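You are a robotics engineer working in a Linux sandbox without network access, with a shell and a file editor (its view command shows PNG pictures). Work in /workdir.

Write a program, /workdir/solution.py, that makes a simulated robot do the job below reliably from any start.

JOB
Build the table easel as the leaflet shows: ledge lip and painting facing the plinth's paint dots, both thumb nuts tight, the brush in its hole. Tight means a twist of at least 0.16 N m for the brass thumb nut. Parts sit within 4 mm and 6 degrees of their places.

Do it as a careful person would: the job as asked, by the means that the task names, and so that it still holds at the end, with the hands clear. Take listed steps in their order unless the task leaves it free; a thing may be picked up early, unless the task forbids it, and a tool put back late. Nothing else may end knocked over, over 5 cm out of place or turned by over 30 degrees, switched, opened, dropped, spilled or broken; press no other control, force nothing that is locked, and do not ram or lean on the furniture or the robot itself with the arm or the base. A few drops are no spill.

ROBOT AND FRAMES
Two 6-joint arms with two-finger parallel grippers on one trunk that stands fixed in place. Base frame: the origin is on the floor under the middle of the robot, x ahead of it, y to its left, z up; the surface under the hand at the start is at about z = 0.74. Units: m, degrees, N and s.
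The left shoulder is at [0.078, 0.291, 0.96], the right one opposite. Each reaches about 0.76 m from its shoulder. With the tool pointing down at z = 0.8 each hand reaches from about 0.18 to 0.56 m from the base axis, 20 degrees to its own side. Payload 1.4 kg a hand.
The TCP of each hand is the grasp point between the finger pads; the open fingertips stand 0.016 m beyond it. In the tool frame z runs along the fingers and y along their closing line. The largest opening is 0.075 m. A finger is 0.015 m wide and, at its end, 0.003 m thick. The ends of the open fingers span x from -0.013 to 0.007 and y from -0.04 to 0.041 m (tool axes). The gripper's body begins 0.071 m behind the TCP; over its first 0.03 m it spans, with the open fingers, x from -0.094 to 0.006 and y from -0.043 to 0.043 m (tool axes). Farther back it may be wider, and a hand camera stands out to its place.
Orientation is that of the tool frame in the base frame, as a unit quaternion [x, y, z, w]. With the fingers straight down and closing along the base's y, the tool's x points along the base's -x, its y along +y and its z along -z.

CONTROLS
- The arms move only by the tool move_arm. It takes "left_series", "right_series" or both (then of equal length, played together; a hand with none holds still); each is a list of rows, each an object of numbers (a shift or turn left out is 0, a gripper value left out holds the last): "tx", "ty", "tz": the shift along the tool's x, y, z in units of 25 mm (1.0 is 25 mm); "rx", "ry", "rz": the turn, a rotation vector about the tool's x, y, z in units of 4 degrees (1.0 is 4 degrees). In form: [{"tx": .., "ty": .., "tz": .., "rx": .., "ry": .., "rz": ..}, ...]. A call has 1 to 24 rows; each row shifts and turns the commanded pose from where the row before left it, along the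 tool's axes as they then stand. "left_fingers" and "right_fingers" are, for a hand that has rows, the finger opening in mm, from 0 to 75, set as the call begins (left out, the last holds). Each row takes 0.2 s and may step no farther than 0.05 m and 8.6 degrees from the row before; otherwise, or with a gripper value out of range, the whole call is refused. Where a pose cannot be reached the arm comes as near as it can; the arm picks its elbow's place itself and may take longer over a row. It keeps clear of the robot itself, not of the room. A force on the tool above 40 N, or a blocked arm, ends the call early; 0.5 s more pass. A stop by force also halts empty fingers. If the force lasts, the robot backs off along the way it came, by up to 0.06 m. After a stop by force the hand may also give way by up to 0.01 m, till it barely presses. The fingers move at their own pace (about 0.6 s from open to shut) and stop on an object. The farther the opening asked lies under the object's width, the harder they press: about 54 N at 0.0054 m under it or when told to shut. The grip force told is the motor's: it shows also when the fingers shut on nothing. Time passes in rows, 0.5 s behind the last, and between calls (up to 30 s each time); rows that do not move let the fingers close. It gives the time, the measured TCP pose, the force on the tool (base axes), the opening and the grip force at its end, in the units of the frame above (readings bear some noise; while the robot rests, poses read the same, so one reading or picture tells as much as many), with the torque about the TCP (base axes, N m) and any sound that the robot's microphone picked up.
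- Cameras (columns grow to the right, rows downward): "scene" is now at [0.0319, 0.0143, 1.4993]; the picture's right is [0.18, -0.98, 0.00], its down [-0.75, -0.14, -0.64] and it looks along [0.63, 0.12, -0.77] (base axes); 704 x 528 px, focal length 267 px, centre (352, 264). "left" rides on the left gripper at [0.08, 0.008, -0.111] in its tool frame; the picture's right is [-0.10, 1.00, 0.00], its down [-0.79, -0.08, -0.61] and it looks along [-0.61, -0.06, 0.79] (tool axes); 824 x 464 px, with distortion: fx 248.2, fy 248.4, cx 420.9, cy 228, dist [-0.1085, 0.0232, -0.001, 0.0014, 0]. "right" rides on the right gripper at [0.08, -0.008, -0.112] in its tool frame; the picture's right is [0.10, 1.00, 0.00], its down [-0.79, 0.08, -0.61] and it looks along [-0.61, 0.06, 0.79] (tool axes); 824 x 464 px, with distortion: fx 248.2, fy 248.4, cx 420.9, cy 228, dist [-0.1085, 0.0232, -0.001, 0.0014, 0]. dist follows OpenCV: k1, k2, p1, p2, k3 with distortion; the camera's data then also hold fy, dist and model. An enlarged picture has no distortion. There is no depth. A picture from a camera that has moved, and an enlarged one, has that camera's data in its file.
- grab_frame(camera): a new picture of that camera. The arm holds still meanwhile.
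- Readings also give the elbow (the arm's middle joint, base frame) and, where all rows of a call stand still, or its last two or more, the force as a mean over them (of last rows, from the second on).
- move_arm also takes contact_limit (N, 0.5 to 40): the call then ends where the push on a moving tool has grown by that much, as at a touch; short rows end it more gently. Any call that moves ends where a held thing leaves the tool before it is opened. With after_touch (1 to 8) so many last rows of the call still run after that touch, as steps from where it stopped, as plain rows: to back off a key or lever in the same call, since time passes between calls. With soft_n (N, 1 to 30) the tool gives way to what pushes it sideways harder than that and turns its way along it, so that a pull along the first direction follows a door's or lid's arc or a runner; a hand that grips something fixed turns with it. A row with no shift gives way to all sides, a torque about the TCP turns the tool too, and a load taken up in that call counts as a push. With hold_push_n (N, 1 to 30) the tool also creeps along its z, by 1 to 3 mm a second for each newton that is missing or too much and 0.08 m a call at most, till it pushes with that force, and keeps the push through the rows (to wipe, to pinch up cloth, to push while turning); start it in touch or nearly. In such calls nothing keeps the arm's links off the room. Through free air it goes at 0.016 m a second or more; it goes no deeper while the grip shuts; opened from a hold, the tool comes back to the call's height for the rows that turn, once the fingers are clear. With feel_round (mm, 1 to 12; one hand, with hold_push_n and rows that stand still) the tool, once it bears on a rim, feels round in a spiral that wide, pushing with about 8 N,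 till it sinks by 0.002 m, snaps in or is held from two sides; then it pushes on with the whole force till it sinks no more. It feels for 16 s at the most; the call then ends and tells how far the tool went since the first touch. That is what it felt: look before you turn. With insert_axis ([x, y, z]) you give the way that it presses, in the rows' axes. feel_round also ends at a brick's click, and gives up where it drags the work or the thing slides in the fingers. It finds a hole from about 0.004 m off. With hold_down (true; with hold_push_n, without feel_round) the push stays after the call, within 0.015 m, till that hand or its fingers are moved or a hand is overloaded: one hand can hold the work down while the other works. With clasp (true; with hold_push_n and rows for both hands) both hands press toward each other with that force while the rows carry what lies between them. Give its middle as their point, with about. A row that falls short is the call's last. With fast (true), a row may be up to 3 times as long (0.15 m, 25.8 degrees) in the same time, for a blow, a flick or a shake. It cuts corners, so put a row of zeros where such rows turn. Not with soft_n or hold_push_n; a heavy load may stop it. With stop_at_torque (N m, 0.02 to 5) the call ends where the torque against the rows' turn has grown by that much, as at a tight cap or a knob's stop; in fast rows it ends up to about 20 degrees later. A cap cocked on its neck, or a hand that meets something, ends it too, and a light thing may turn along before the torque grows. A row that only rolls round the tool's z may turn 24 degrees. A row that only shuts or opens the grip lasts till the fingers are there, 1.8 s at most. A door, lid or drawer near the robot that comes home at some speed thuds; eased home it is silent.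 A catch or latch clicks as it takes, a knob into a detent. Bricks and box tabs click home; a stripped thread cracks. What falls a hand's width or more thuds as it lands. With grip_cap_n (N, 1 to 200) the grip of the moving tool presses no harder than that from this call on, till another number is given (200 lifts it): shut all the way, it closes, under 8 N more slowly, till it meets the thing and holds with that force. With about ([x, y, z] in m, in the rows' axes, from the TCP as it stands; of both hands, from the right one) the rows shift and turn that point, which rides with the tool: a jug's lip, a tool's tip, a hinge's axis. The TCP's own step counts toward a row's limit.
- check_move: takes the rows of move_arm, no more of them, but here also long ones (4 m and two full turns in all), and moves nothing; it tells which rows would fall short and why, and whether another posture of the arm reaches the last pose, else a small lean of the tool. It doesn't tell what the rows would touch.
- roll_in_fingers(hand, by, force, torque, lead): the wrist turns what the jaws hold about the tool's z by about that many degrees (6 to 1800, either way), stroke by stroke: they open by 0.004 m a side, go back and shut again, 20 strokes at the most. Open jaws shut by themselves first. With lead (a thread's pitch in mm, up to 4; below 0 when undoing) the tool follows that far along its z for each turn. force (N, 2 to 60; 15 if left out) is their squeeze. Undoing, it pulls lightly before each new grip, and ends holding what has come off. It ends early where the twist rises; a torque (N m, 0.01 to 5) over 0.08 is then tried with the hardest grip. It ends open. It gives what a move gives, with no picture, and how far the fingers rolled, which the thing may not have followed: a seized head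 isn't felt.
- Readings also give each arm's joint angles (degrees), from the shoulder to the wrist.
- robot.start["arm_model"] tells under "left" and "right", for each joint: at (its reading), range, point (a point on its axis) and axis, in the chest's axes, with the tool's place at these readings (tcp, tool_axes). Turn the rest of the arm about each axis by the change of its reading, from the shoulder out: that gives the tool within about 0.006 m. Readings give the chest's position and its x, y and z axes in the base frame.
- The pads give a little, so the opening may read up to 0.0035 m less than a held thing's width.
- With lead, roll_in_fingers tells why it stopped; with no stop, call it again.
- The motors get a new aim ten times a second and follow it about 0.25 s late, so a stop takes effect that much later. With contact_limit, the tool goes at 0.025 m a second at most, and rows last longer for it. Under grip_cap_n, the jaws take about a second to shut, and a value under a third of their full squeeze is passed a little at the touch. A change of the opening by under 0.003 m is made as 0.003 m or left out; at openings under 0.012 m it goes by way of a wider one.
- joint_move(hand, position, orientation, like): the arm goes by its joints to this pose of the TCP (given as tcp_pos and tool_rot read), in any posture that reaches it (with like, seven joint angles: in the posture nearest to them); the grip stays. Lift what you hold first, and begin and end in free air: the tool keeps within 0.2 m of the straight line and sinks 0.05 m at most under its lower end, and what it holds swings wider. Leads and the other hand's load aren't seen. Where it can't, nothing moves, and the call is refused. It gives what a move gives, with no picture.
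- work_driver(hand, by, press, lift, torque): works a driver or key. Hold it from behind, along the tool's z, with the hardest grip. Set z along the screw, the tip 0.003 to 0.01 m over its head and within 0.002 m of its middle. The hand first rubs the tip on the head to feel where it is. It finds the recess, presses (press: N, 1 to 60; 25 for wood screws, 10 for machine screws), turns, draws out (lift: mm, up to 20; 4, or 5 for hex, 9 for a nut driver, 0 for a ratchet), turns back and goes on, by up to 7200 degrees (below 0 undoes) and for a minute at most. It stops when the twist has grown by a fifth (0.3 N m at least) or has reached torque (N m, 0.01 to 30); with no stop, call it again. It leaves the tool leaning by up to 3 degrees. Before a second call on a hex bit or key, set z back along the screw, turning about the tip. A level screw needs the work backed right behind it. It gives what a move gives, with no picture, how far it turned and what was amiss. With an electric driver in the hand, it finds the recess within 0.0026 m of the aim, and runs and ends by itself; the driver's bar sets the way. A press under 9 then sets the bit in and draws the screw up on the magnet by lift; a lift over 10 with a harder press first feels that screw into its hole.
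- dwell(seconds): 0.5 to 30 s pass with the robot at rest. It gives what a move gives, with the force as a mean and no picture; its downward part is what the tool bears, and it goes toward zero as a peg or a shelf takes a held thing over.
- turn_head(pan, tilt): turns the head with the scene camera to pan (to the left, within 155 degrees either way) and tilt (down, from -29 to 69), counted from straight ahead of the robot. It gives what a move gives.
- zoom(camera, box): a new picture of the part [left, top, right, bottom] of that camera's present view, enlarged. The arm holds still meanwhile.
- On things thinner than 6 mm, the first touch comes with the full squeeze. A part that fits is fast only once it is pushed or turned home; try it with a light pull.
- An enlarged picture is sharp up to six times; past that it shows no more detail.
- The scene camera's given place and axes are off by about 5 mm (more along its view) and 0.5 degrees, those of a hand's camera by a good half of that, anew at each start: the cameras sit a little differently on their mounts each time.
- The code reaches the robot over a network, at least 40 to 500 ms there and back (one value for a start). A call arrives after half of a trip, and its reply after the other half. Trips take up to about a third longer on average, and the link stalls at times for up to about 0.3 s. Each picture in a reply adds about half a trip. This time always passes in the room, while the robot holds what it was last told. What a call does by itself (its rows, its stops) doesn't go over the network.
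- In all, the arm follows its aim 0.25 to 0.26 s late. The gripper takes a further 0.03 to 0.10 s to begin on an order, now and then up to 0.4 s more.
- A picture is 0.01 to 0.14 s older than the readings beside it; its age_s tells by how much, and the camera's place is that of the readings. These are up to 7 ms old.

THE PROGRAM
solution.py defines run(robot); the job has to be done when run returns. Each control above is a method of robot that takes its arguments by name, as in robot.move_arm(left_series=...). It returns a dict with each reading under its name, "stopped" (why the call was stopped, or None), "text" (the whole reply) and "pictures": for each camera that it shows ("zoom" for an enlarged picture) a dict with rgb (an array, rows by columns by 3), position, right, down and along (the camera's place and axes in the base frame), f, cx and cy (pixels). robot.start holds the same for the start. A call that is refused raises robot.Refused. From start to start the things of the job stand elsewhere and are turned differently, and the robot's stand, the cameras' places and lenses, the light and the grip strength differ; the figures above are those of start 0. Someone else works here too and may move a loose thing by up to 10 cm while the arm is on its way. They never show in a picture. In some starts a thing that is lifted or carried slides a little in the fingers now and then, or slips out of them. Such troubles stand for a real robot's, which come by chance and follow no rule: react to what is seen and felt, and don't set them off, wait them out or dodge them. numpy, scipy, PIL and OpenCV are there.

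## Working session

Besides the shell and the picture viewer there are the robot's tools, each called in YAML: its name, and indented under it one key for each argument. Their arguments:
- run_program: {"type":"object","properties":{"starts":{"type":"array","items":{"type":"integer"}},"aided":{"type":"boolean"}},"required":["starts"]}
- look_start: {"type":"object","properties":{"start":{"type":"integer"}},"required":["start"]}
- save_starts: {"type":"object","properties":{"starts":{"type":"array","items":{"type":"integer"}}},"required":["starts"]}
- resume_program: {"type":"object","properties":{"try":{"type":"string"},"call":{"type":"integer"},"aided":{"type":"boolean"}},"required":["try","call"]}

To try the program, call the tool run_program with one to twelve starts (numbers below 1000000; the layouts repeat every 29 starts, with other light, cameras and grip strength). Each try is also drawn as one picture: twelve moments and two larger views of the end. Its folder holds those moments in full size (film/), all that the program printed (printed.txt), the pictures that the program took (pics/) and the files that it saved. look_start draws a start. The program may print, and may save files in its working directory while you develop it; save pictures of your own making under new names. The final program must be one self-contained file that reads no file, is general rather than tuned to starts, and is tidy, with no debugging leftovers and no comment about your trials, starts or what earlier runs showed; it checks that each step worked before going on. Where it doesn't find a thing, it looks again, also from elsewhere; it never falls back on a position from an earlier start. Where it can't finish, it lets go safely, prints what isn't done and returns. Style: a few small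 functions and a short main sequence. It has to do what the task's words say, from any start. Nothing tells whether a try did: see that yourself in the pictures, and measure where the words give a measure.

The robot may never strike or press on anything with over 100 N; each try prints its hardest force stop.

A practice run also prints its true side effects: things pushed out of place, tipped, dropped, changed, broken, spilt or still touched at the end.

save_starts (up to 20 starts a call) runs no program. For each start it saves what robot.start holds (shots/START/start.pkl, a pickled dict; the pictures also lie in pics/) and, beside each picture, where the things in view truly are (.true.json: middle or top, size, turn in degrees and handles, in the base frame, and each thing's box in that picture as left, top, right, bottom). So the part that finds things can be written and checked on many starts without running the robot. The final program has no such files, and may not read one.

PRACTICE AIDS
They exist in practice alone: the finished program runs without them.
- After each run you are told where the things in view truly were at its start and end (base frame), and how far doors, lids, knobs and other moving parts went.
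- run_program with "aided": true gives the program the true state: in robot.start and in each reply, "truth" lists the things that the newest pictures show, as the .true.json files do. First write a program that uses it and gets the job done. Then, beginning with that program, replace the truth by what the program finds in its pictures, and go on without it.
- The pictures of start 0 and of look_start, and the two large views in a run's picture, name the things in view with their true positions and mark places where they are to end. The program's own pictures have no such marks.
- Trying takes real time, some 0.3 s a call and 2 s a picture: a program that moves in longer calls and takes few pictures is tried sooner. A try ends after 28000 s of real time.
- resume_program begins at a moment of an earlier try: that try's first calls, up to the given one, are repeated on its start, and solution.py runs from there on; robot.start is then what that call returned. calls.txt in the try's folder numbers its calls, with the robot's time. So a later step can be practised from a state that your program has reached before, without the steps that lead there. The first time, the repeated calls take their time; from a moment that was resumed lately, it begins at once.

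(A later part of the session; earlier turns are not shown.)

run_program:
  starts: [14,15,16,17,18,19,2,7,29,33,30,35]

```text
start 14: the program ran to its end; ended at 1890 s after 971 calls; force stops 0; side effects: none; picture: runs/033_start14/film.png
truly, at the start (base frame, m): easel upright middle [0.325, -0.258, 0.764], turned -149.0 degrees; square spacer middle [0.269, -0.046, 0.752], turned 49.0 degrees; easel upright middle [0.385, -0.258, 0.764], turned -149.0 degrees; square spacer middle [0.429, -0.306, 0.76], turned -80.0 degrees; easel ledge middle [0.322, 0.369, 0.766], turned 77.0 degrees; painted canvas middle [0.536, 0.345, 0.798], turned -90.0 degrees; grooved clamp bar middle [0.414, 0.315, 0.764], turned -90.0 degrees; top rail middle [0.46, 0.345, 0.761], turned -90.0 degrees; chubby brush middle [0.525, -0.315, 0.815], turned -90.0 degrees; brass thumb nut middle [0.281, 0.01, 0.747], turned 70.0 degrees; brass thumb nut middle [0.563, -0.285, 0.755], turned 127.0 degrees; easel plinth middle [0.425, 0.045, 0.753], turned -90.0 degrees; upright board middle [0.405, -0.255, 0.755], turned -90.0 degrees; ledge board middle [0.405, 0.345, 0.751], turned -90.0 degrees
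truly, at the end (base frame, m): easel upright middle [0.389, -0.039, 0.849], turned -2.0 degrees; easel upright middle [0.39, 0.13, 0.849], turned 0.0 degrees; easel ledge middle [0.379, 0.045, 0.8], turned -90.0 degrees; painted canvas middle [0.39, 0.045, 0.848], turned -91.0 degrees; grooved clamp bar middle [0.39, 0.046, 0.901], turned 90.0 degrees; top rail middle [0.39, 0.045, 0.931], turned -90.0 degrees; chubby brush middle [0.319, -0.039, 0.813], turned 100.0 degrees; brass thumb nut middle [0.39, 0.13, 0.943], turned 97.0 degrees; brass thumb nut middle [0.389, -0.039, 0.944], turned 171.0 degrees; upright board middle [0.405, -0.255, 0.755], turned -90.0 degrees; ledge board middle [0.405, 0.345, 0.751], turned -90.0 degrees
The easel is built.
2 troubles

start 15: the program ran to its end; ended at 1597 s after 799 calls; force stops 0; side effects: none; picture: runs/033_start15/film.png
truly, at the start (base frame, m): easel upright middle [0.375, -0.258, 0.764], turned -80.0 degrees; square spacer middle [0.336, -0.154, 0.76], turned -88.0 degrees; easel upright middle [0.435, -0.258, 0.764], turned -80.0 degrees; square spacer middle [0.491, -0.312, 0.76], turned -105.0 degrees; easel ledge middle [0.355, 0.344, 0.766], turned -93.0 degrees; painted canvas middle [0.582, 0.331, 0.798], turned -93.0 degrees; grooved clamp bar middle [0.436, 0.369, 0.764], turned -103.0 degrees; top rail middle [0.506, 0.335, 0.761], turned -93.0 degrees; chubby brush middle [0.575, -0.315, 0.815], turned -90.0 degrees; brass thumb nut middle [0.48, -0.109, 0.747], turned 41.0 degrees; brass thumb nut middle [0.661, -0.29, 0.747], turned 60.0 degrees; easel plinth middle [0.475, 0.045, 0.753], turned -90.0 degrees; upright board middle [0.455, -0.255, 0.755], turned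 -90.0 degrees; ledge board middle [0.451, 0.338, 0.751], turned -93.0 degrees
truly, at the end (base frame, m): easel upright middle [0.388, -0.042, 0.849], turned -1.0 degrees; easel upright middle [0.387, 0.127, 0.849], turned -1.0 degrees; easel ledge middle [0.377, 0.043, 0.8], turned -90.0 degrees; painted canvas middle [0.388, 0.044, 0.848], turned -90.0 degrees; grooved clamp bar middle [0.388, 0.043, 0.901], turned 90.0 degrees; top rail middle [0.387, 0.043, 0.931], turned -90.0 degrees; chubby brush middle [0.318, -0.043, 0.813], turned 59.0 degrees; brass thumb nut middle [0.388, -0.042, 0.943], turned -105.0 degrees; brass thumb nut middle [0.387, 0.127, 0.943], turned 43.0 degrees; upright board middle [0.455, -0.255, 0.755], turned -90.0 degrees; ledge board middle [0.448, 0.345, 0.751], turned -97.0 degrees
The easel is built.
0 troubles

start 16: the program ran to its end; ended at 1667 s after 998 calls; force stops 0; side effects: none; picture: runs/033_start16/film.png
truly, at the start (base frame, m): easel upright middle [0.375, -0.258, 0.764], turned -69.0 degrees; square spacer middle [0.512, -0.113, 0.757], turned -94.0 degrees; easel upright middle [0.435, -0.258, 0.764], turned -69.0 degrees; square spacer middle [0.483, -0.229, 0.76], turned 79.0 degrees; easel ledge middle [0.351, 0.381, 0.766], turned -101.0 degrees; painted canvas middle [0.573, 0.336, 0.798], turned -101.0 degrees; grooved clamp bar middle [0.43, 0.365, 0.764], turned -101.0 degrees; top rail middle [0.499, 0.351, 0.761], turned -101.0 degrees; chubby brush middle [0.575, -0.315, 0.815], turned -90.0 degrees; brass thumb nut middle [0.317, -0.133, 0.755], turned 70.0 degrees; brass thumb nut middle [0.651, -0.248, 0.747], turned 149.0 degrees; easel plinth middle [0.475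, 0.045, 0.753], turned -90.0 degrees; ledge board middle [0.445, 0.362, 0.751], turned -101.0 degrees; upright board middle [0.455, -0.255, 0.755], turned -90.0 degrees
truly, at the end (base frame, m): easel upright middle [0.382, 0.13, 0.849], turned 0.0 degrees; easel upright middle [0.384, -0.039, 0.849], turned -1.0 degrees; easel ledge middle [0.372, 0.046, 0.8], turned -89.0 degrees; painted canvas middle [0.384, 0.045, 0.848], turned -89.0 degrees; grooved clamp bar middle [0.383, 0.046, 0.901], turned 91.0 degrees; top rail middle [0.383, 0.045, 0.931], turned -89.0 degrees; chubby brush middle [0.314, -0.04, 0.813], turned 62.0 degrees; brass thumb nut middle [0.382, 0.13, 0.943], turned -70.0 degrees; brass thumb nut middle [0.384, -0.039, 0.943], turned 152.0 degrees; upright board middle [0.455, -0.255, 0.755], turned -90.0 degrees; ledge board middle [0.445, 0.362, 0.751], turned -101.0 degrees
The easel is built.
1 troubles

start 17: the program ran to its end; ended at 1469 s after 824 calls; force stops 0; side effects: none; picture: runs/033_start17/film.png
truly, at the start (base frame, m): easel upright middle [0.275, -0.308, 0.764], turned -52.0 degrees; square spacer middle [0.494, -0.124, 0.752], turned 53.0 degrees; easel upright middle [0.335, -0.308, 0.764], turned -52.0 degrees; square spacer middle [0.39, -0.277, 0.76], turned 98.0 degrees; easel ledge middle [0.253, 0.33, 0.766], turned -101.0 degrees; painted canvas middle [0.476, 0.287, 0.798], turned -101.0 degrees; grooved clamp bar middle [0.333, 0.315, 0.764], turned -101.0 degrees; top rail middle [0.401, 0.302, 0.761], turned -101.0 degrees; chubby brush middle [0.475, -0.365, 0.815], turned -90.0 degrees; brass thumb nut middle [0.231, -0.299, 0.755], turned -178.0 degrees; brass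 thumb nut middle [0.574, -0.314, 0.747], turned -37.0 degrees; ledge board middle [0.347, 0.312, 0.751], turned -101.0 degrees; upright board middle [0.355, -0.305, 0.755], turned -90.0 degrees; easel plinth middle [0.375, -0.005, 0.753], turned -90.0 degrees
truly, at the end (base frame, m): easel upright middle [0.4, 0.081, 0.849], turned -1.0 degrees; square spacer middle [0.4, -0.089, 0.778], turned 91.0 degrees; easel upright middle [0.4, -0.089, 0.849], turned -2.0 degrees; square spacer middle [0.37, 0.082, 0.778], turned 175.0 degrees; easel ledge middle [0.389, -0.004, 0.8], turned -90.0 degrees; painted canvas middle [0.399, -0.004, 0.848], turned -90.0 degrees; grooved clamp bar middle [0.4, -0.004, 0.901], turned 90.0 degrees; top rail middle [0.4, -0.005, 0.931], turned 91.0 degrees; chubby brush middle [0.331, -0.089, 0.813], turned -18.0 degrees; brass thumb nut middle [0.4, 0.081, 0.943], turned -131.0 degrees; brass thumb nut middle [0.4, -0.089, 0.943], turned -180.0 degrees; upright board middle [0.355, -0.305, 0.755], turned -90.0 degrees; ledge board middle [0.347, 0.312, 0.751], turned -101.0 degrees
The easel is built.
1 troubles

start 18: the program ran to its end; ended at 2151 s after 1195 calls; force stops 0; side effects: easel upright is still touched; picture: runs/033_start18/film.png
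truly, at the start (base frame, m): easel upright middle [0.275, -0.208, 0.764], turned -93.0 degrees; square spacer middle [0.348, -0.062, 0.756], turned -112.0 degrees; easel upright middle [0.335, -0.214, 0.764], turned -93.0 degrees; square spacer middle [0.387, -0.213, 0.76], turned 9.0 degrees; easel ledge middle [0.258, 0.384, 0.766], turned 98.0 degrees; painted canvas middle [0.486, 0.395, 0.798], turned -90.0 degrees; grooved clamp bar middle [0.34, 0.395, 0.764], turned -90.0 degrees; top rail middle [0.41, 0.395, 0.761], turned -90.0 degrees; chubby brush middle [0.469, -0.284, 0.815], turned -95.0 degrees; brass thumb nut middle [0.218, -0.022, 0.747], turned 80.0 degrees; brass thumb nut middle [0.573, -0.213, 0.747], turned 56.0 degrees; easel plinth middle [0.375, 0.095, 0.753], turned -90.0 degrees; upright board middle [0.355, -0.213, 0.755], turned -95.0 degrees; ledge board middle [0.355, 0.395, 0.751], turned -90.0 degrees; easel leaflet middle [0.694, 0.101, 0.873], turned -94.0 degrees
truly, at the end (base frame, m): easel upright middle [0.273, -0.218, 0.764], turned -102.0 degrees; square spacer middle [0.348, -0.062, 0.752], turned -110.0 degrees; easel upright middle [0.446, 0.162, 0.843], turned 77.0 degrees; easel ledge middle [0.258, 0.384, 0.766], turned 98.0 degrees; painted canvas middle [0.486, 0.395, 0.798], turned -90.0 degrees; grooved clamp bar middle [0.34, 0.395, 0.764], turned -90.0 degrees; top rail middle [0.41, 0.395, 0.761], turned -90.0 degrees; brass thumb nut middle [0.218, -0.022, 0.747], turned 80.0 degrees; easel plinth middle [0.39, 0.066, 0.753], turned -105.0 degrees; ledge board middle [0.355, 0.395, 0.751], turned -90.0 degrees; easel leaflet middle [0.694, 0.101, 0.873], turned -94.0 degrees; upright board middle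 [0.353, -0.227, 0.755], turned -99.0 degrees
TIMEOUT at step 4
6 troubles

start 19: the program ran to its end; ended at 555 s after 320 calls; force stops 0; side effects: none; picture: runs/033_start19/film.png
truly, at the start (base frame, m): easel upright middle [0.275, -0.258, 0.764], turned -113.0 degrees; square spacer middle [0.189, 0.117, 0.752], turned 76.0 degrees; easel upright middle [0.335, -0.258, 0.764], turned -113.0 degrees; square spacer middle [0.405, -0.275, 0.76], turned -90.0 degrees; easel ledge middle [0.257, 0.37, 0.766], turned -94.0 degrees; painted canvas middle [0.483, 0.354, 0.798], turned -94.0 degrees; grooved clamp bar middle [0.337, 0.364, 0.764], turned -94.0 degrees; top rail middle [0.407, 0.359, 0.761], turned -94.0 degrees; chubby brush middle [0.475, -0.315, 0.815], turned -90.0 degrees; brass thumb nut middle [0.524, -0.356, 0.749], turned -57.0 degrees; brass thumb nut middle [0.571, -0.29, 0.747], turned 21.0 degrees; easel plinth middle [0.375, 0.045, 0.753], turned -90.0 degrees; ledge board middle [0.352, 0.363, 0.751], turned -94.0 degrees; upright board middle [0.355, -0.255, 0.755], turned -90.0 degrees; easel leaflet middle [0.664, 0.035, 0.873], turned -87.0 degrees
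truly, at the end (base frame, m): easel upright middle [0.383, 0.102, 0.849], turned -16.0 degrees; square spacer middle [0.384, 0.101, 0.778], turned 163.0 degrees; easel upright middle [0.232, 0.071, 0.765], turned 65.0 degrees; square spacer middle [0.34, 0.017, 0.778], turned -119.0 degrees; easel ledge middle [0.257, 0.37, 0.766], turned -94.0 degrees; painted canvas middle [0.483, 0.354, 0.798], turned -94.0 degrees; grooved clamp bar middle [0.337, 0.364, 0.764], turned -94.0 degrees; top rail middle [0.407, 0.359, 0.761], turned -94.0 degrees; chubby brush middle [0.47, -0.303, 0.815], turned -89.0 degrees; brass thumb nut middle [0.523, -0.352, 0.749], turned -68.0 degrees; brass thumb nut middle [0.571, -0.29, 0.747], turned 21.0 degrees; easel plinth middle [0.336, 0.027, 0.753], turned -106.0 degrees; upright board middle [0.35, -0.242, 0.755], turned -90.0 degrees; ledge board middle [0.352, 0.363, 0.751], turned -94.0 degrees; easel leaflet middle [0.664, 0.035, 0.873], turned -87.0 degrees
Stopped: the right arm is out of reach, approached as far as the arm can. Not done: second spacer, ledge, canvas, clamp bar, top rail, first nut, second nut, brush, moving the hands away
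11 troubles

start 2: the program ran to its end; ended at 1884 s after 883 calls; force stops 0; side effects: none; picture: runs/033_start2/film.png
truly, at the start (base frame, m): easel upright middle [0.332, -0.239, 0.764], turned -111.0 degrees; square spacer middle [0.256, -0.261, 0.76], turned 0.0 degrees; easel upright middle [0.392, -0.234, 0.764], turned -111.0 degrees; square spacer middle [0.435, -0.259, 0.76], turned -177.0 degrees; easel ledge middle [0.306, 0.421, 0.766], turned -93.0 degrees; painted canvas middle [0.533, 0.41, 0.798], turned -93.0 degrees; grooved clamp bar middle [0.387, 0.417, 0.764], turned -93.0 degrees; top rail middle [0.457, 0.414, 0.761], turned -93.0 degrees; chubby brush middle [0.537, -0.278, 0.815], turned -85.0 degrees; brass thumb nut middle [0.764, -0.216, 0.747], turned -43.0 degrees; brass thumb nut middle [0.529, -0.198, 0.755], turned -85.0 degrees; ledge board middle [0.402, 0.417, 0.751], turned -93.0 degrees; upright board middle [0.412, -0.229, 0.755], turned -85.0 degrees
truly, at the end (base frame, m): easel upright middle [0.369, 0.182, 0.849], turned -2.0 degrees; easel upright middle [0.369, 0.012, 0.849], turned 89.0 degrees; easel ledge middle [0.358, 0.096, 0.8], turned -90.0 degrees; painted canvas middle [0.369, 0.095, 0.848], turned -90.0 degrees; grooved clamp bar middle [0.369, 0.097, 0.901], turned 90.0 degrees; top rail middle [0.368, 0.096, 0.931], turned 91.0 degrees; chubby brush middle [0.299, 0.012, 0.813], turned 74.0 degrees; brass thumb nut middle [0.369, 0.182, 0.943], turned -173.0 degrees; brass thumb nut middle [0.369, 0.012, 0.943], turned 158.0 degrees; ledge board middle [0.402, 0.417, 0.751], turned -93.0 degrees; upright board middle [0.412, -0.228, 0.755], turned -85.0 degrees
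The easel is built.
2 troubles

start 7: the program ran to its end; ended at 1828 s after 1094 calls; force stops 0; side effects: none; picture: runs/033_start7/film.png
truly, at the start (base frame, m): easel upright middle [0.425, -0.208, 0.764], turned -105.0 degrees; square spacer middle [0.339, -0.014, 0.752], turned 54.0 degrees; easel upright middle [0.485, -0.208, 0.764], turned -105.0 degrees; square spacer middle [0.55, -0.19, 0.76], turned 132.0 degrees; easel ledge middle [0.4, 0.444, 0.766], turned -102.0 degrees; painted canvas middle [0.634, 0.378, 0.798], turned -92.0 degrees; grooved clamp bar middle [0.488, 0.383, 0.764], turned -92.0 degrees; top rail middle [0.558, 0.381, 0.761], turned -92.0 degrees; chubby brush middle [0.625, -0.265, 0.815], turned -90.0 degrees; brass thumb nut middle [0.506, -0.066, 0.749], turned 67.0 degrees; brass thumb nut middle [0.674, -0.282, 0.749], turned -78.0 degrees; easel plinth middle [0.525, 0.095, 0.753], turned -90.0 degrees; ledge board middle [0.503, 0.382, 0.751], turned -92.0 degrees; upright board middle [0.505, -0.205, 0.755], turned -90.0 degrees
truly, at the end (base frame, m): easel upright middle [0.381, 0.182, 0.849], turned -3.0 degrees; square spacer middle [0.381, 0.182, 0.778], turned 179.0 degrees; easel upright middle [0.378, 0.012, 0.849], turned -2.0 degrees; square spacer middle [0.377, 0.012, 0.778], turned 179.0 degrees; easel ledge middle [0.368, 0.097, 0.8], turned -91.0 degrees; painted canvas middle [0.379, 0.096, 0.848], turned -91.0 degrees; grooved clamp bar middle [0.379, 0.097, 0.901], turned 89.0 degrees; top rail middle [0.378, 0.097, 0.931], turned 89.0 degrees; chubby brush middle [0.307, 0.014, 0.813], turned -108.0 degrees; brass thumb nut middle [0.378, 0.012, 0.943],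 turned -149.0 degrees; brass thumb nut middle [0.381, 0.182, 0.943], turned -164.0 degrees; ledge board middle [0.506, 0.412, 0.751], turned -105.0 degrees
The easel is built.
9 troubles

start 29: the program ran to its end; ended at 547 s after 207 calls; force stops 0; side effects: none; picture: runs/033_start29/film.png
truly, at the start (base frame, m): easel upright middle [0.368, -0.175, 0.764], turned -134.0 degrees; square spacer middle [0.298, 0.166, 0.752], turned 79.0 degrees; easel upright middle [0.428, -0.177, 0.764], turned -134.0 degrees; square spacer middle [0.48, -0.169, 0.76], turned -75.0 degrees; easel ledge middle [0.352, 0.435, 0.766], turned -90.0 degrees; painted canvas middle [0.579, 0.435, 0.798], turned -90.0 degrees; grooved clamp bar middle [0.433, 0.435, 0.764], turned -90.0 degrees; top rail middle [0.503, 0.435, 0.761], turned -90.0 degrees; chubby brush middle [0.566, -0.239, 0.815], turned -92.0 degrees; brass thumb nut middle [0.337, 0.046, 0.747], turned -134.0 degrees; brass thumb nut middle [0.602, -0.174, 0.755], turned -7.0 degrees; easel plinth middle [0.475, 0.145, 0.753], turned -90.0 degrees; ledge board middle [0.448, 0.435, 0.751], turned -90.0 degrees; upright board middle [0.448, -0.175, 0.755], turned -92.0 degrees
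truly, at the end (base frame, m): easel upright middle [0.368, -0.175, 0.764], turned -134.0 degrees; square spacer middle [0.298, 0.166, 0.752], turned 79.0 degrees; easel upright middle [0.428, -0.177, 0.764], turned -134.0 degrees; square spacer middle [0.48, -0.169, 0.76], turned -75.0 degrees; easel ledge middle [0.352, 0.435, 0.766], turned -90.0 degrees; painted canvas middle [0.579, 0.435, 0.798], turned -90.0 degrees; grooved clamp bar middle [0.433, 0.435, 0.764], turned -90.0 degrees; top rail middle [0.503, 0.435, 0.761], turned -90.0 degrees; chubby brush middle [0.566, -0.239, 0.815], turned -92.0 degrees; brass thumb nut middle [0.337, 0.046, 0.747], turned -134.0 degrees; brass thumb nut middle [0.602, -0.174, 0.755], turned -7.0 degrees; ledge board middle [0.448, 0.435, 0.751], turned -90.0 degrees
Stopped: the left hand could not be calibrated. Not done: calibrating the left arm, calibrating the right arm, drawing the plinth near, first upright, second upright, first spacer, second spacer, ledge, canvas, clamp bar, top rail, first nut, second nut, brush, moving the hands away
8 troubles

start 33: the program ran to its end; ended at 1869 s after 1025 calls; force stops 0; side effects: none; picture: runs/033_start33/film.png
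truly, at the start (base frame, m): easel upright middle [0.325, -0.158, 0.764], turned -44.0 degrees; square spacer middle [0.231, 0.124, 0.752], turned 46.0 degrees; easel upright middle [0.385, -0.158, 0.764], turned -44.0 degrees; square spacer middle [0.455, -0.175, 0.76], turned -90.0 degrees; easel ledge middle [0.302, 0.449, 0.766], turned -95.0 degrees; painted canvas middle [0.529, 0.43, 0.798], turned -95.0 degrees; grooved clamp bar middle [0.383, 0.443, 0.764], turned -95.0 degrees; top rail middle [0.453, 0.437, 0.761], turned -95.0 degrees; chubby brush middle [0.525, -0.215, 0.815], turned -90.0 degrees; brass thumb nut middle [0.267, -0.161, 0.755], turned -115.0 degrees; brass thumb nut middle [0.623, -0.21, 0.747], turned 130.0 degrees; easel plinth middle [0.425, 0.145, 0.753], turned -90.0 degrees; upright board middle [0.405, -0.155, 0.755], turned -90.0 degrees; ledge board middle [0.398, 0.441, 0.751], turned -95.0 degrees
truly, at the end (base frame, m): easel upright middle [0.388, 0.229, 0.849], turned -1.0 degrees; square spacer middle [0.388, 0.228, 0.778], turned 180.0 degrees; easel upright middle [0.388, 0.059, 0.849], turned -1.0 degrees; easel ledge middle [0.377, 0.143, 0.8], turned -90.0 degrees; painted canvas middle [0.389, 0.143, 0.848], turned -90.0 degrees; grooved clamp bar middle [0.388, 0.144, 0.901], turned 90.0 degrees; top rail middle [0.387, 0.145, 0.931], turned 90.0 degrees; chubby brush middle [0.318, 0.059, 0.813], turned 75.0 degrees; brass thumb nut middle [0.388, 0.229, 0.943], turned 148.0 degrees; brass thumb nut middle [0.388, 0.059, 0.943], turned 13.0 degrees; ledge board middle [0.398, 0.441, 0.751], turned -95.0 degrees; upright board middle [0.406, -0.155, 0.755], turned -90.0 degrees
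The easel is built.
0 troubles

start 30: the program ran to its end; ended at 1668 s after 954 calls; force stops 0; side effects: none; picture: runs/033_start30/film.png
truly, at the start (base frame, m): easel upright middle [0.375, -0.308, 0.764], turned -89.0 degrees; square spacer middle [0.353, -0.036, 0.752], turned 79.0 degrees; easel upright middle [0.435, -0.308, 0.764], turned -89.0 degrees; square spacer middle [0.505, -0.325, 0.76], turned -90.0 degrees; easel ledge middle [0.349, 0.312, 0.766], turned -93.0 degrees; painted canvas middle [0.575, 0.3, 0.798], turned -93.0 degrees; grooved clamp bar middle [0.43, 0.308, 0.764], turned -93.0 degrees; top rail middle [0.499, 0.304, 0.761], turned -93.0 degrees; chubby brush middle [0.575, -0.365, 0.815], turned -90.0 degrees; brass thumb nut middle [0.455, -0.151, 0.747], turned 18.0 degrees; brass thumb nut middle [0.662, -0.326, 0.747], turned 98.0 degrees; upright board middle [0.455, -0.305, 0.755], turned -90.0 degrees; easel plinth middle [0.475, -0.005, 0.753], turned -90.0 degrees; ledge board middle [0.445, 0.307, 0.751], turned -93.0 degrees
truly, at the end (base frame, m): easel upright middle [0.381, -0.087, 0.849], turned -2.0 degrees; easel upright middle [0.382, 0.082, 0.849], turned -2.0 degrees; easel ledge middle [0.371, -0.002, 0.8], turned -90.0 degrees; painted canvas middle [0.382, -0.003, 0.848], turned -91.0 degrees; grooved clamp bar middle [0.381, -0.002, 0.901], turned -90.0 degrees; top rail middle [0.381, -0.003, 0.931], turned -90.0 degrees; chubby brush middle [0.311, -0.086, 0.813], turned 59.0 degrees; brass thumb nut middle [0.381, -0.087, 0.943], turned -53.0 degrees; brass thumb nut middle [0.382, 0.082, 0.943], turned 115.0 degrees; upright board middle [0.454, -0.303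, 0.755], turned -90.0 degrees
The easel is built.
4 troubles

start 35: the program ran to its end; ended at 1475 s after 880 calls; force stops 0; side effects: none; picture: runs/033_start35/film.png
truly, at the start (base frame, m): easel upright middle [0.325, -0.208, 0.764], turned -101.0 degrees; square spacer middle [0.623, -0.35, 0.752], turned 97.0 degrees; easel upright middle [0.385, -0.208, 0.764], turned -101.0 degrees; square spacer middle [0.429, -0.21, 0.76], turned 51.0 degrees; easel ledge middle [0.3, 0.382, 0.766], turned -94.0 degrees; painted canvas middle [0.526, 0.366, 0.798], turned -94.0 degrees; grooved clamp bar middle [0.367, 0.389, 0.764], turned 85.0 degrees; top rail middle [0.45, 0.371, 0.761], turned -94.0 degrees; chubby brush middle [0.525, -0.265, 0.815], turned -90.0 degrees; brass thumb nut middle [0.554, -0.032, 0.747], turned 63.0 degrees; brass thumb nut middle [0.572, -0.283, 0.752], turned -97.0 degrees; easel plinth middle [0.425, 0.095, 0.753], turned -90.0 degrees; ledge board middle [0.395, 0.375, 0.751], turned -94.0 degrees; upright board middle [0.405, -0.205, 0.755], turned -90.0 degrees
truly, at the end (base frame, m): easel upright middle [0.367, 0.012, 0.849], turned -1.0 degrees; easel upright middle [0.367, 0.182, 0.849], turned -2.0 degrees; easel ledge middle [0.356, 0.097, 0.8], turned -90.0 degrees; painted canvas middle [0.367, 0.098, 0.848], turned -90.0 degrees; grooved clamp bar middle [0.367, 0.097, 0.901], turned -90.0 degrees; top rail middle [0.367, 0.098, 0.931], turned -90.0 degrees; chubby brush middle [0.297, 0.012, 0.813], turned -28.0 degrees; brass thumb nut middle [0.367, 0.013, 0.943], turned -81.0 degrees; brass thumb nut middle [0.367, 0.182, 0.943], turned 110.0 degrees; ledge board middle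 [0.395, 0.375, 0.751], turned -94.0 degrees; upright board middle [0.407, -0.204, 0.755], turned -90.0 degrees
The easel is built.
1 troubles
```

```bash
cd /workdir && cat src/a_geometry.py src/d_world.py
```

```text
"""Builds the table easel.

Lengths are in mm and angles in degrees; a pose is a 4 x 4 matrix. The parts are found by fitting
their outlines to the pictures, and the same fits calibrate the soft arms against the plinth.
"""
import contextlib
import functools
import itertools

import cv2
import numpy as np
from numpy.linalg import inv, norm
from scipy.spatial import ConvexHull
from scipy.spatial.transform import Rotation

cv2.setNumThreads(1)
rng = np.random.default_rng(0)
UP = np.eye(4)


class Trouble(Exception):
    """A step did not work."""


class NoWay(Trouble):
    """A place cannot be reached without a collision."""


# ---------------------------------------------------------------- poses

def shift(x=0.0, y=0.0, z=0.0):
    x, y, z = np.broadcast_arrays(x, y, z)
    T = np.zeros(x.shape + (4, 4)) + np.eye(4)
    T[..., 0, 3], T[..., 1, 3], T[..., 2, 3] = x, y, z
    return T


def turn(axis, angle):
    i, j = {'x': (1, 2), 'y': (2, 0), 'z': (0, 1)}[axis]
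    a = np.radians(angle)
    T = np.zeros(np.shape(a) + (4, 4)) + np.eye(4)
    T[..., i, i] = T[..., j, j] = np.cos(a)
    T[..., j, i], T[..., i, j] = np.sin(a), -np.sin(a)
    return T


def pose(place, rotation):
    T = shift(*np.moveaxis(np.asarray(place, float), -1, 0))
    T[..., :3, :3] = rotation.as_matrix()
    return T


def twist(v):
    """The pose of a shift v[:3] and a rotation vector v[3:]."""
    v = np.array(v, float)
    return pose(v[..., :3], Rotation.from_rotvec(v[..., 3:], degrees=True))


def untwist(T):
    return np.concatenate([T[..., :3, 3], Rotation.from_matrix(T[..., :3, :3]).as_rotvec(degrees=True)], -1)


def apply(T, points):
    return points @ np.swapaxes(T[..., :3, :3], -1, -2) + T[..., None, :3, 3]


def between(A, B, steps):
    """Poses on the straight way from A (left out) to B."""
    return A @ twist(np.linspace(0, 1, steps + 1)[1:, None] * untwist(inv(A) @ B))


def products(*lists):
    """Every product of one pose from each list."""
    out = np.eye(4)[None]
    for poses in lists:
        out = (out[:, None] @ np.reshape(poses, (1, -1, 4, 4))).reshape(-1, 4, 4)
    return out


def pointing(heading, tilt):
    """Tool orientations: fingers down, then swung by tilt toward the heading."""
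    return products(turn('z', heading), turn('y', 180 - np.asarray(tilt, float)))


def yaw(T):
    return np.degrees(np.arctan2(T[1, 0] - T[0, 1], T[0, 0] + T[1, 1]))


def lean(T):
    return np.degrees(np.arccos(np.clip(T[..., 2, 2], -1, 1)))


# ---------------------------------------------------------------- what is where

class Belief:
    """The small errors of every pose and calibration, estimated together as in a Kalman filter."""

    def __init__(self):
        self.x, self.P, self.table_front = np.zeros(0), np.zeros((0, 0)), 100.0

    def claim(self, count):
        self.x, self.P = np.pad(self.x, (0, count)), np.pad(self.P, (0, count))
        return np.arange(len(self.x) - count, len(self.x))

    def fade(self, slots, keep, covariance):
        self.x[slots] *= keep
        self.P[slots] *= keep
        self.P[:, slots] *= keep
        self.P[np.ix_(slots, slots)] += covariance

    def predict(self, camera, thing):
        """The thing's pose in the camera, and how it depends on the errors."""
        states = self.x + np.eye(len(self.x) + 1, len(self.x), -1) * 1e-3
        poses = inv(camera.pose(states)) @ thing.pose(states)
        return poses[0], untwist(inv(poses[0]) @ poses[1:]).T / 1e-3

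    def update(self, camera, thing, seen, noise, fixed):
        """Takes in a sighting, unless it is too unlikely. The fixed errors stay as they are."""
        start = self.x.copy()
        for _ in range(3):
            expected, H = self.predict(camera, thing)
            surprise = untwist(inv(expected) @ seen) + H @ (self.x - start)
            weight = inv(H @ self.P @ H.T + noise)
            gain = self.P @ H.T @ weight
            gain[fixed] = 0
            self.x = start + gain @ surprise
        if surprise @ weight @ surprise > 45:
            self.x = start
            return False
        rest = np.eye(len(start)) - gain @ H
        self.P = rest @ self.P @ rest.T + gain @ noise @ gain.T
        return True


belief = Belief()


def spread(sigma, axes=UP):
    """The covariance of a twist in the given axes, from its deviations along their parent's axes."""
    back = np.kron(np.eye(2), axes[:3, :3].T)
    return back * np.square(sigma) @ back.T


class Thing:
    """A part or a camera. It stands on the table or rides on a parent: an arm or the plinth."""

    def __init__(self, kind):
        self.kind, self.shape, self.slots = kind, SHAPES.get(kind), belief.claim(6)
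        self.base, self.parent, self.seat, self.known = shift(450, 100, TABLE), None, None, False

    def own(self, state=None):
        return self.base @ twist((belief.x if state is None else state)[..., self.slots])

    def pose(self, state=None):
        return self.parent.pose(state) @ self.own(state) if self.parent else self.own(state)

    def put(self, T, sigma, parent=None):
        self.parent, self.base, self.known = parent, inv(parent.pose()) @ T if parent else T, True
        belief.fade(self.slots, 0, spread(sigma, self.base))
        return self

    def lose(self):
        self.put(self.pose(), np.zeros(6))
        self.known, self.seat = False, None

    def loosen(self, sigma):
        belief.fade(self.slots, 1, spread(sigma, self.base))


def sight_test(view, camera, shape, bodies):
    """A test of whether points of the shape are in the picture and clear of the bodies (shapes with poses)."""
    camera = camera.pose()

    def in_sight(T, points, own=True):
        clear = view.holds(view.pixels(apply(T, points))) & (apply(T, points)[:, 2] > 10)
        for other, place, grow in [(shape, camera @ T, -0.3)] * own + bodies:
            there = inv(place) @ camera
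            clear[clear] = ~other.hides(there[:3, 3], apply(there @ T, points[clear]), grow)
        return clear
    return in_sight


def guesses(view, shape, rest, centre, reach, bodies):
    """Likely poses, with scores, of a shape that lies as in rest but anywhere within reach of centre."""
    to_camera, radius = inv(view.camera.pose()), norm(shape.high - shape.low) / 2
    spots, colours = apply(rest, shape.spots[:, 0]), shape.spot_colours
    upward = np.flatnonzero(shape.spots[:, 1] @ rest[2, :3] > -0.5)
    main, key = np.bincount(colours[upward]).argmax(), colours[upward].min()
    keys = upward[colours[upward] == key]
    keys = keys[spots[keys, 2] > np.sort(spots[keys, 2])[-6:][0] - 1]
    grid = np.stack(np.meshgrid(*[np.arange(-reach, reach, 2.0) + c for c in centre[:2]], spots[keys, 2].mean()), -1)
    grid = grid[grid[..., 0] > belief.table_front]
    grid = grid[view.sample(view.pixels(apply(to_camera, grid)), key + 2) > 0.3]
    around = view.pixels(apply(to_camera, grid[:, None] + level(circle(0, 0, 12 if key != main else 7, 8), 0)))
    edgy = np.hypot(view.sample(around, 0, 1), view.sample(around, 1, 1)).max(1) > 0.4
    grid = rng.permutation(grid[edgy & (view.sample(around, main + 2).mean(1) > 0.25)])[:3000]
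    grid = grid[sight_test(view, view.camera, shape, bodies)(to_camera, grid, False)]
    if not len(grid):
        return []
    count = min(len(grid) * int(radius / 2), 20000)
    poses = (shift(*np.resize(grid, (count, 3)).T[:2]) @ turn('z', rng.uniform(0, 360, count))
             @ shift(*-spots[rng.choice(keys, count)].T[:2]) @ rest)
    edges = shape.edges[(shape.edges[:, 2:4] @ rest[2, :3]).max(1) > -0.5]
    edges = some(edges[showing(edges, to_camera @ some(poses, 6)).any(0)], 48)
    chosen = np.concatenate([some(upward[colours[upward] == c], 12) for c in set(colours[upward])])
    coarse = np.log2(view.focal[0] / np.median(apply(to_camera, grid)[:, 2]) * min(radius / 6, 6))
    for stage, step in enumerate((9, 4.5, 2, 0)):
        blur = int(np.clip(coarse - 0.6 * stage + 0.5, 0, 5))
        scores = view.colour_score(shape.spots[chosen], colours[chosen], to_camera @ poses, max(blur - 2, 0))
        poses, scores = (a[np.argsort(-scores)[:1500]] for a in (poses, scores))
        scores = 0.5 * scores + view.edge_score(edges, to_camera @ poses, blur) - taken(view, shape, poses, bodies)
        order = np.argsort(-scores)
        cells = np.c_[poses[order, :2, 3] / max(8, radius / 4), poses[order, :2, :2].reshape(-1, 4) * 2].round()
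        best = order[np.sort(np.unique(cells, axis=0, return_index=True)[1])[:20 - 5 * stage]]
        if not step:
            return list(zip(scores[best], poses[best]))
        poses = np.repeat(poses[best], 60, 0)
        jitter = rng.normal(0, step, (len(poses), 4)) * [1, 1, 0.5, min(60 / radius, 2)] * rng.random((len(poses), 1))
        poses[:, :3, :3] = (turn('z', jitter[:, 3]) @ poses)[:, :3, :3]
        poses[:, :3, 3] += jitter[:, :3]


def taken(view, shape, poses, bodies):
    """Whether what the picture shows at each pose belongs to a part that is known already."""
    eye, filled = view.camera.pose()[:3, 3], np.zeros(len(poses), bool)
    for other, T, _ in bodies:
        near = norm(poses[:, :3, 3] - T[:3, 3], axis=1) < norm(other.high) + 40
        if other in PART_SHAPES and near.any():
            points = apply(poses[near], 0.7 * some(shape.edges, 9)[:, 0]).reshape(-1, 3)
            points += 30 * (points - eye) / norm(points - eye, axis=1, keepdims=True)
            covered = other.hides(apply(inv(T), eye[None])[0], apply(inv(T), points), 1)
            filled[near] |= covered.reshape(-1, 9).mean(1) > 0.7
    return filled


def sighting(view, thing, T, covariance, bodies):
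    """Fits the thing near T, a pose in the camera. Gives a score from 0 to 1, the pose and its noise."""
    shape, in_sight = thing.shape, sight_test(view, view.camera, thing.shape, bodies)
    seen, noise, score = fit(view, shape, T, covariance, in_sight)
    shown = in_sight(seen, shape.spots[:, 0]) & facing(shape.spots[:, 0], shape.spots[:, 1], seen)
    if shown.sum() > 3:
        score = 0.75 * score + 0.25 * view.colour_score(shape.spots[shown], shape.spot_colours[shown], seen)
    size = norm(shape.high - shape.low)
    ray = np.r_[inv(seen)[:3, 3], 0, 0, 0] * (0.002 + 0.1 / size)
    return score, seen, noise + np.outer(ray, ray) + spread([0.1] * 3 + [0.03 + 12 / size] * 3)


def heading_of(T, rest):
    """By how much the rest is turned about the vertical to match T."""
    if lean(rest) % 180 < 1:
        return yaw(T @ inv(rest))
    return np.degrees(np.arctan2(T[1, 2], T[0, 2]) - np.arctan2(rest[1, 2], rest[0, 2]))


def grounded(shape, T, eye, bodies):
    """The pose T, moved along the line of sight till the shape rests on the table or on what stands there."""
    below = [(other, P) for other, P, _ in bodies if other in SHAPES.values()]
    if shape is SHAPES['plinth'] or not any(other in BOARDS for other, _ in below):
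        return T
    low, high = np.sort(apply(T, shape.corners)[:, 2])[[0, -1]]
    levels = TABLE + np.arange(0, 9 if high - low > 80 else 47, 2)
    poses = shift(*np.outer(T[:3, 3] - eye, (levels - low) / (T[2, 3] - eye[2]))) @ T
    middle, half = (shape.high + shape.low) / 2, (shape.high - shape.low) / 2
    soles = apply(poses, middle + (some(shape.points, 150) - middle) * np.maximum(1 - 9 / half, 0))
    soles[..., 2] = levels[:, None] + 1
    free = np.all([other.distance(apply(inv(P), soles)).min(1) > 0 for other, P in below], 0)
    return poses[free.argmax() if free.any() else -1]


def search(thing, views, centre, reach, bodies, enough=0.55):
    """Looks for the thing within reach of centre, and puts it where it matches best. Gives the score."""
    def laid(T, view, rest):
        T = shift(*T[:3, 3]) @ turn('z', heading_of(T, rest)) @ shift(*-rest[:3, 3]) @ rest
        eye = view.camera.pose()[:3, 3]
        return grounded(shape, shift(*(T[:3, 3] - eye) * (rest[2, 3] - T[2, 3]) / (T[2, 3] - eye[2])) @ T, eye, bodies)

    def match(T, view, rest):
        camera, T = view.camera.pose(), laid(T, view, rest)
        score, seen, noise = sighting(view, thing, inv(camera) @ T, spread([4, 4, 4, tip, tip, 3], T), bodies)
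        edges = shape.edges[showing(shape.edges, seen)]
        shown = sight_test(view, view.camera, shape, bodies)(seen, edges[:, 0], False).mean()
        whole = view.holds(view.pixels(apply(seen, edges[:, 0]))).all()
        score *= min(1, 0.6 + 0.6 * shown) * (0.8 + 0.2 * whole) * ~taken(view, shape, camera @ seen[None], bodies)[0]
        return score, camera @ seen, view, rest, noise

    shape, (drop, tip) = thing.shape, WOBBLE.get(thing.kind, (5, 5))
    rests = [shift(z=TABLE + height) @ way for way, height in RESTS[thing.kind]]
    found = [(*guess, view, rest) for view in views for rest in rests
             for guess in guesses(view, shape, rest, centre, reach, bodies)]
    matches = [match(*guess[1:]) for guess in sorted(found, key=lambda guess: -guess[0])[:4 + 2 * len(rests)]]
    if not matches:
        return 0
    _, T, view, rest, _ = max(matches, key=lambda m: m[0])
    matches += [match(T @ twin, view, rest) for twin in TWINS.get(thing.kind, [])]
    score, T, view, rest, noise = max(matches, key=lambda m: m[0])
    if score > enough:
        spin = 0 if thing.kind in ROUND and lean(rest) < 1 else 10
        thing.put(laid(T, view, rest), [30, 30, drop, tip, tip, spin])
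        belief.update(view.camera, thing, inv(view.camera.pose()) @ T, noise, view.camera.slots)
    return score


ON_SIDE = turn('x', 90)
RESTS = {'plinth': [(UP, 26)], 'canvas': [(UP, 58)], 'brush': [(ON_SIDE, 8), (UP, 75.5)], 'ledge': [(UP, 24)],
         'clamp bar': [(UP, 24)], 'rail': [(UP, 21)], 'upright': [(ON_SIDE, 24)], 'spacer': [(UP, 16), (ON_SIDE, 19)],
         'nut': [(UP, 10), (turn('x', 50), 14)]}
WOBBLE = {'plinth': (0.01, 0.01), 'canvas': (1, 1), 'brush': (2, 1), 'spacer': (4, 10), 'nut': (4, 12), 'upright': (2, 0.7)}
TWINS = {'upright': [shift(z=-22) @ turn('y', 180), UP], 'ledge': [turn('z', 180), shift(-21) @ turn('z', 180)]}
ROUND, BOARDS = ('nut', 'brush'), [SHAPES['bar board'], SHAPES['upright board']]
PART_SHAPES = [SHAPES[kind] for kind in RESTS if kind != 'plinth']
```

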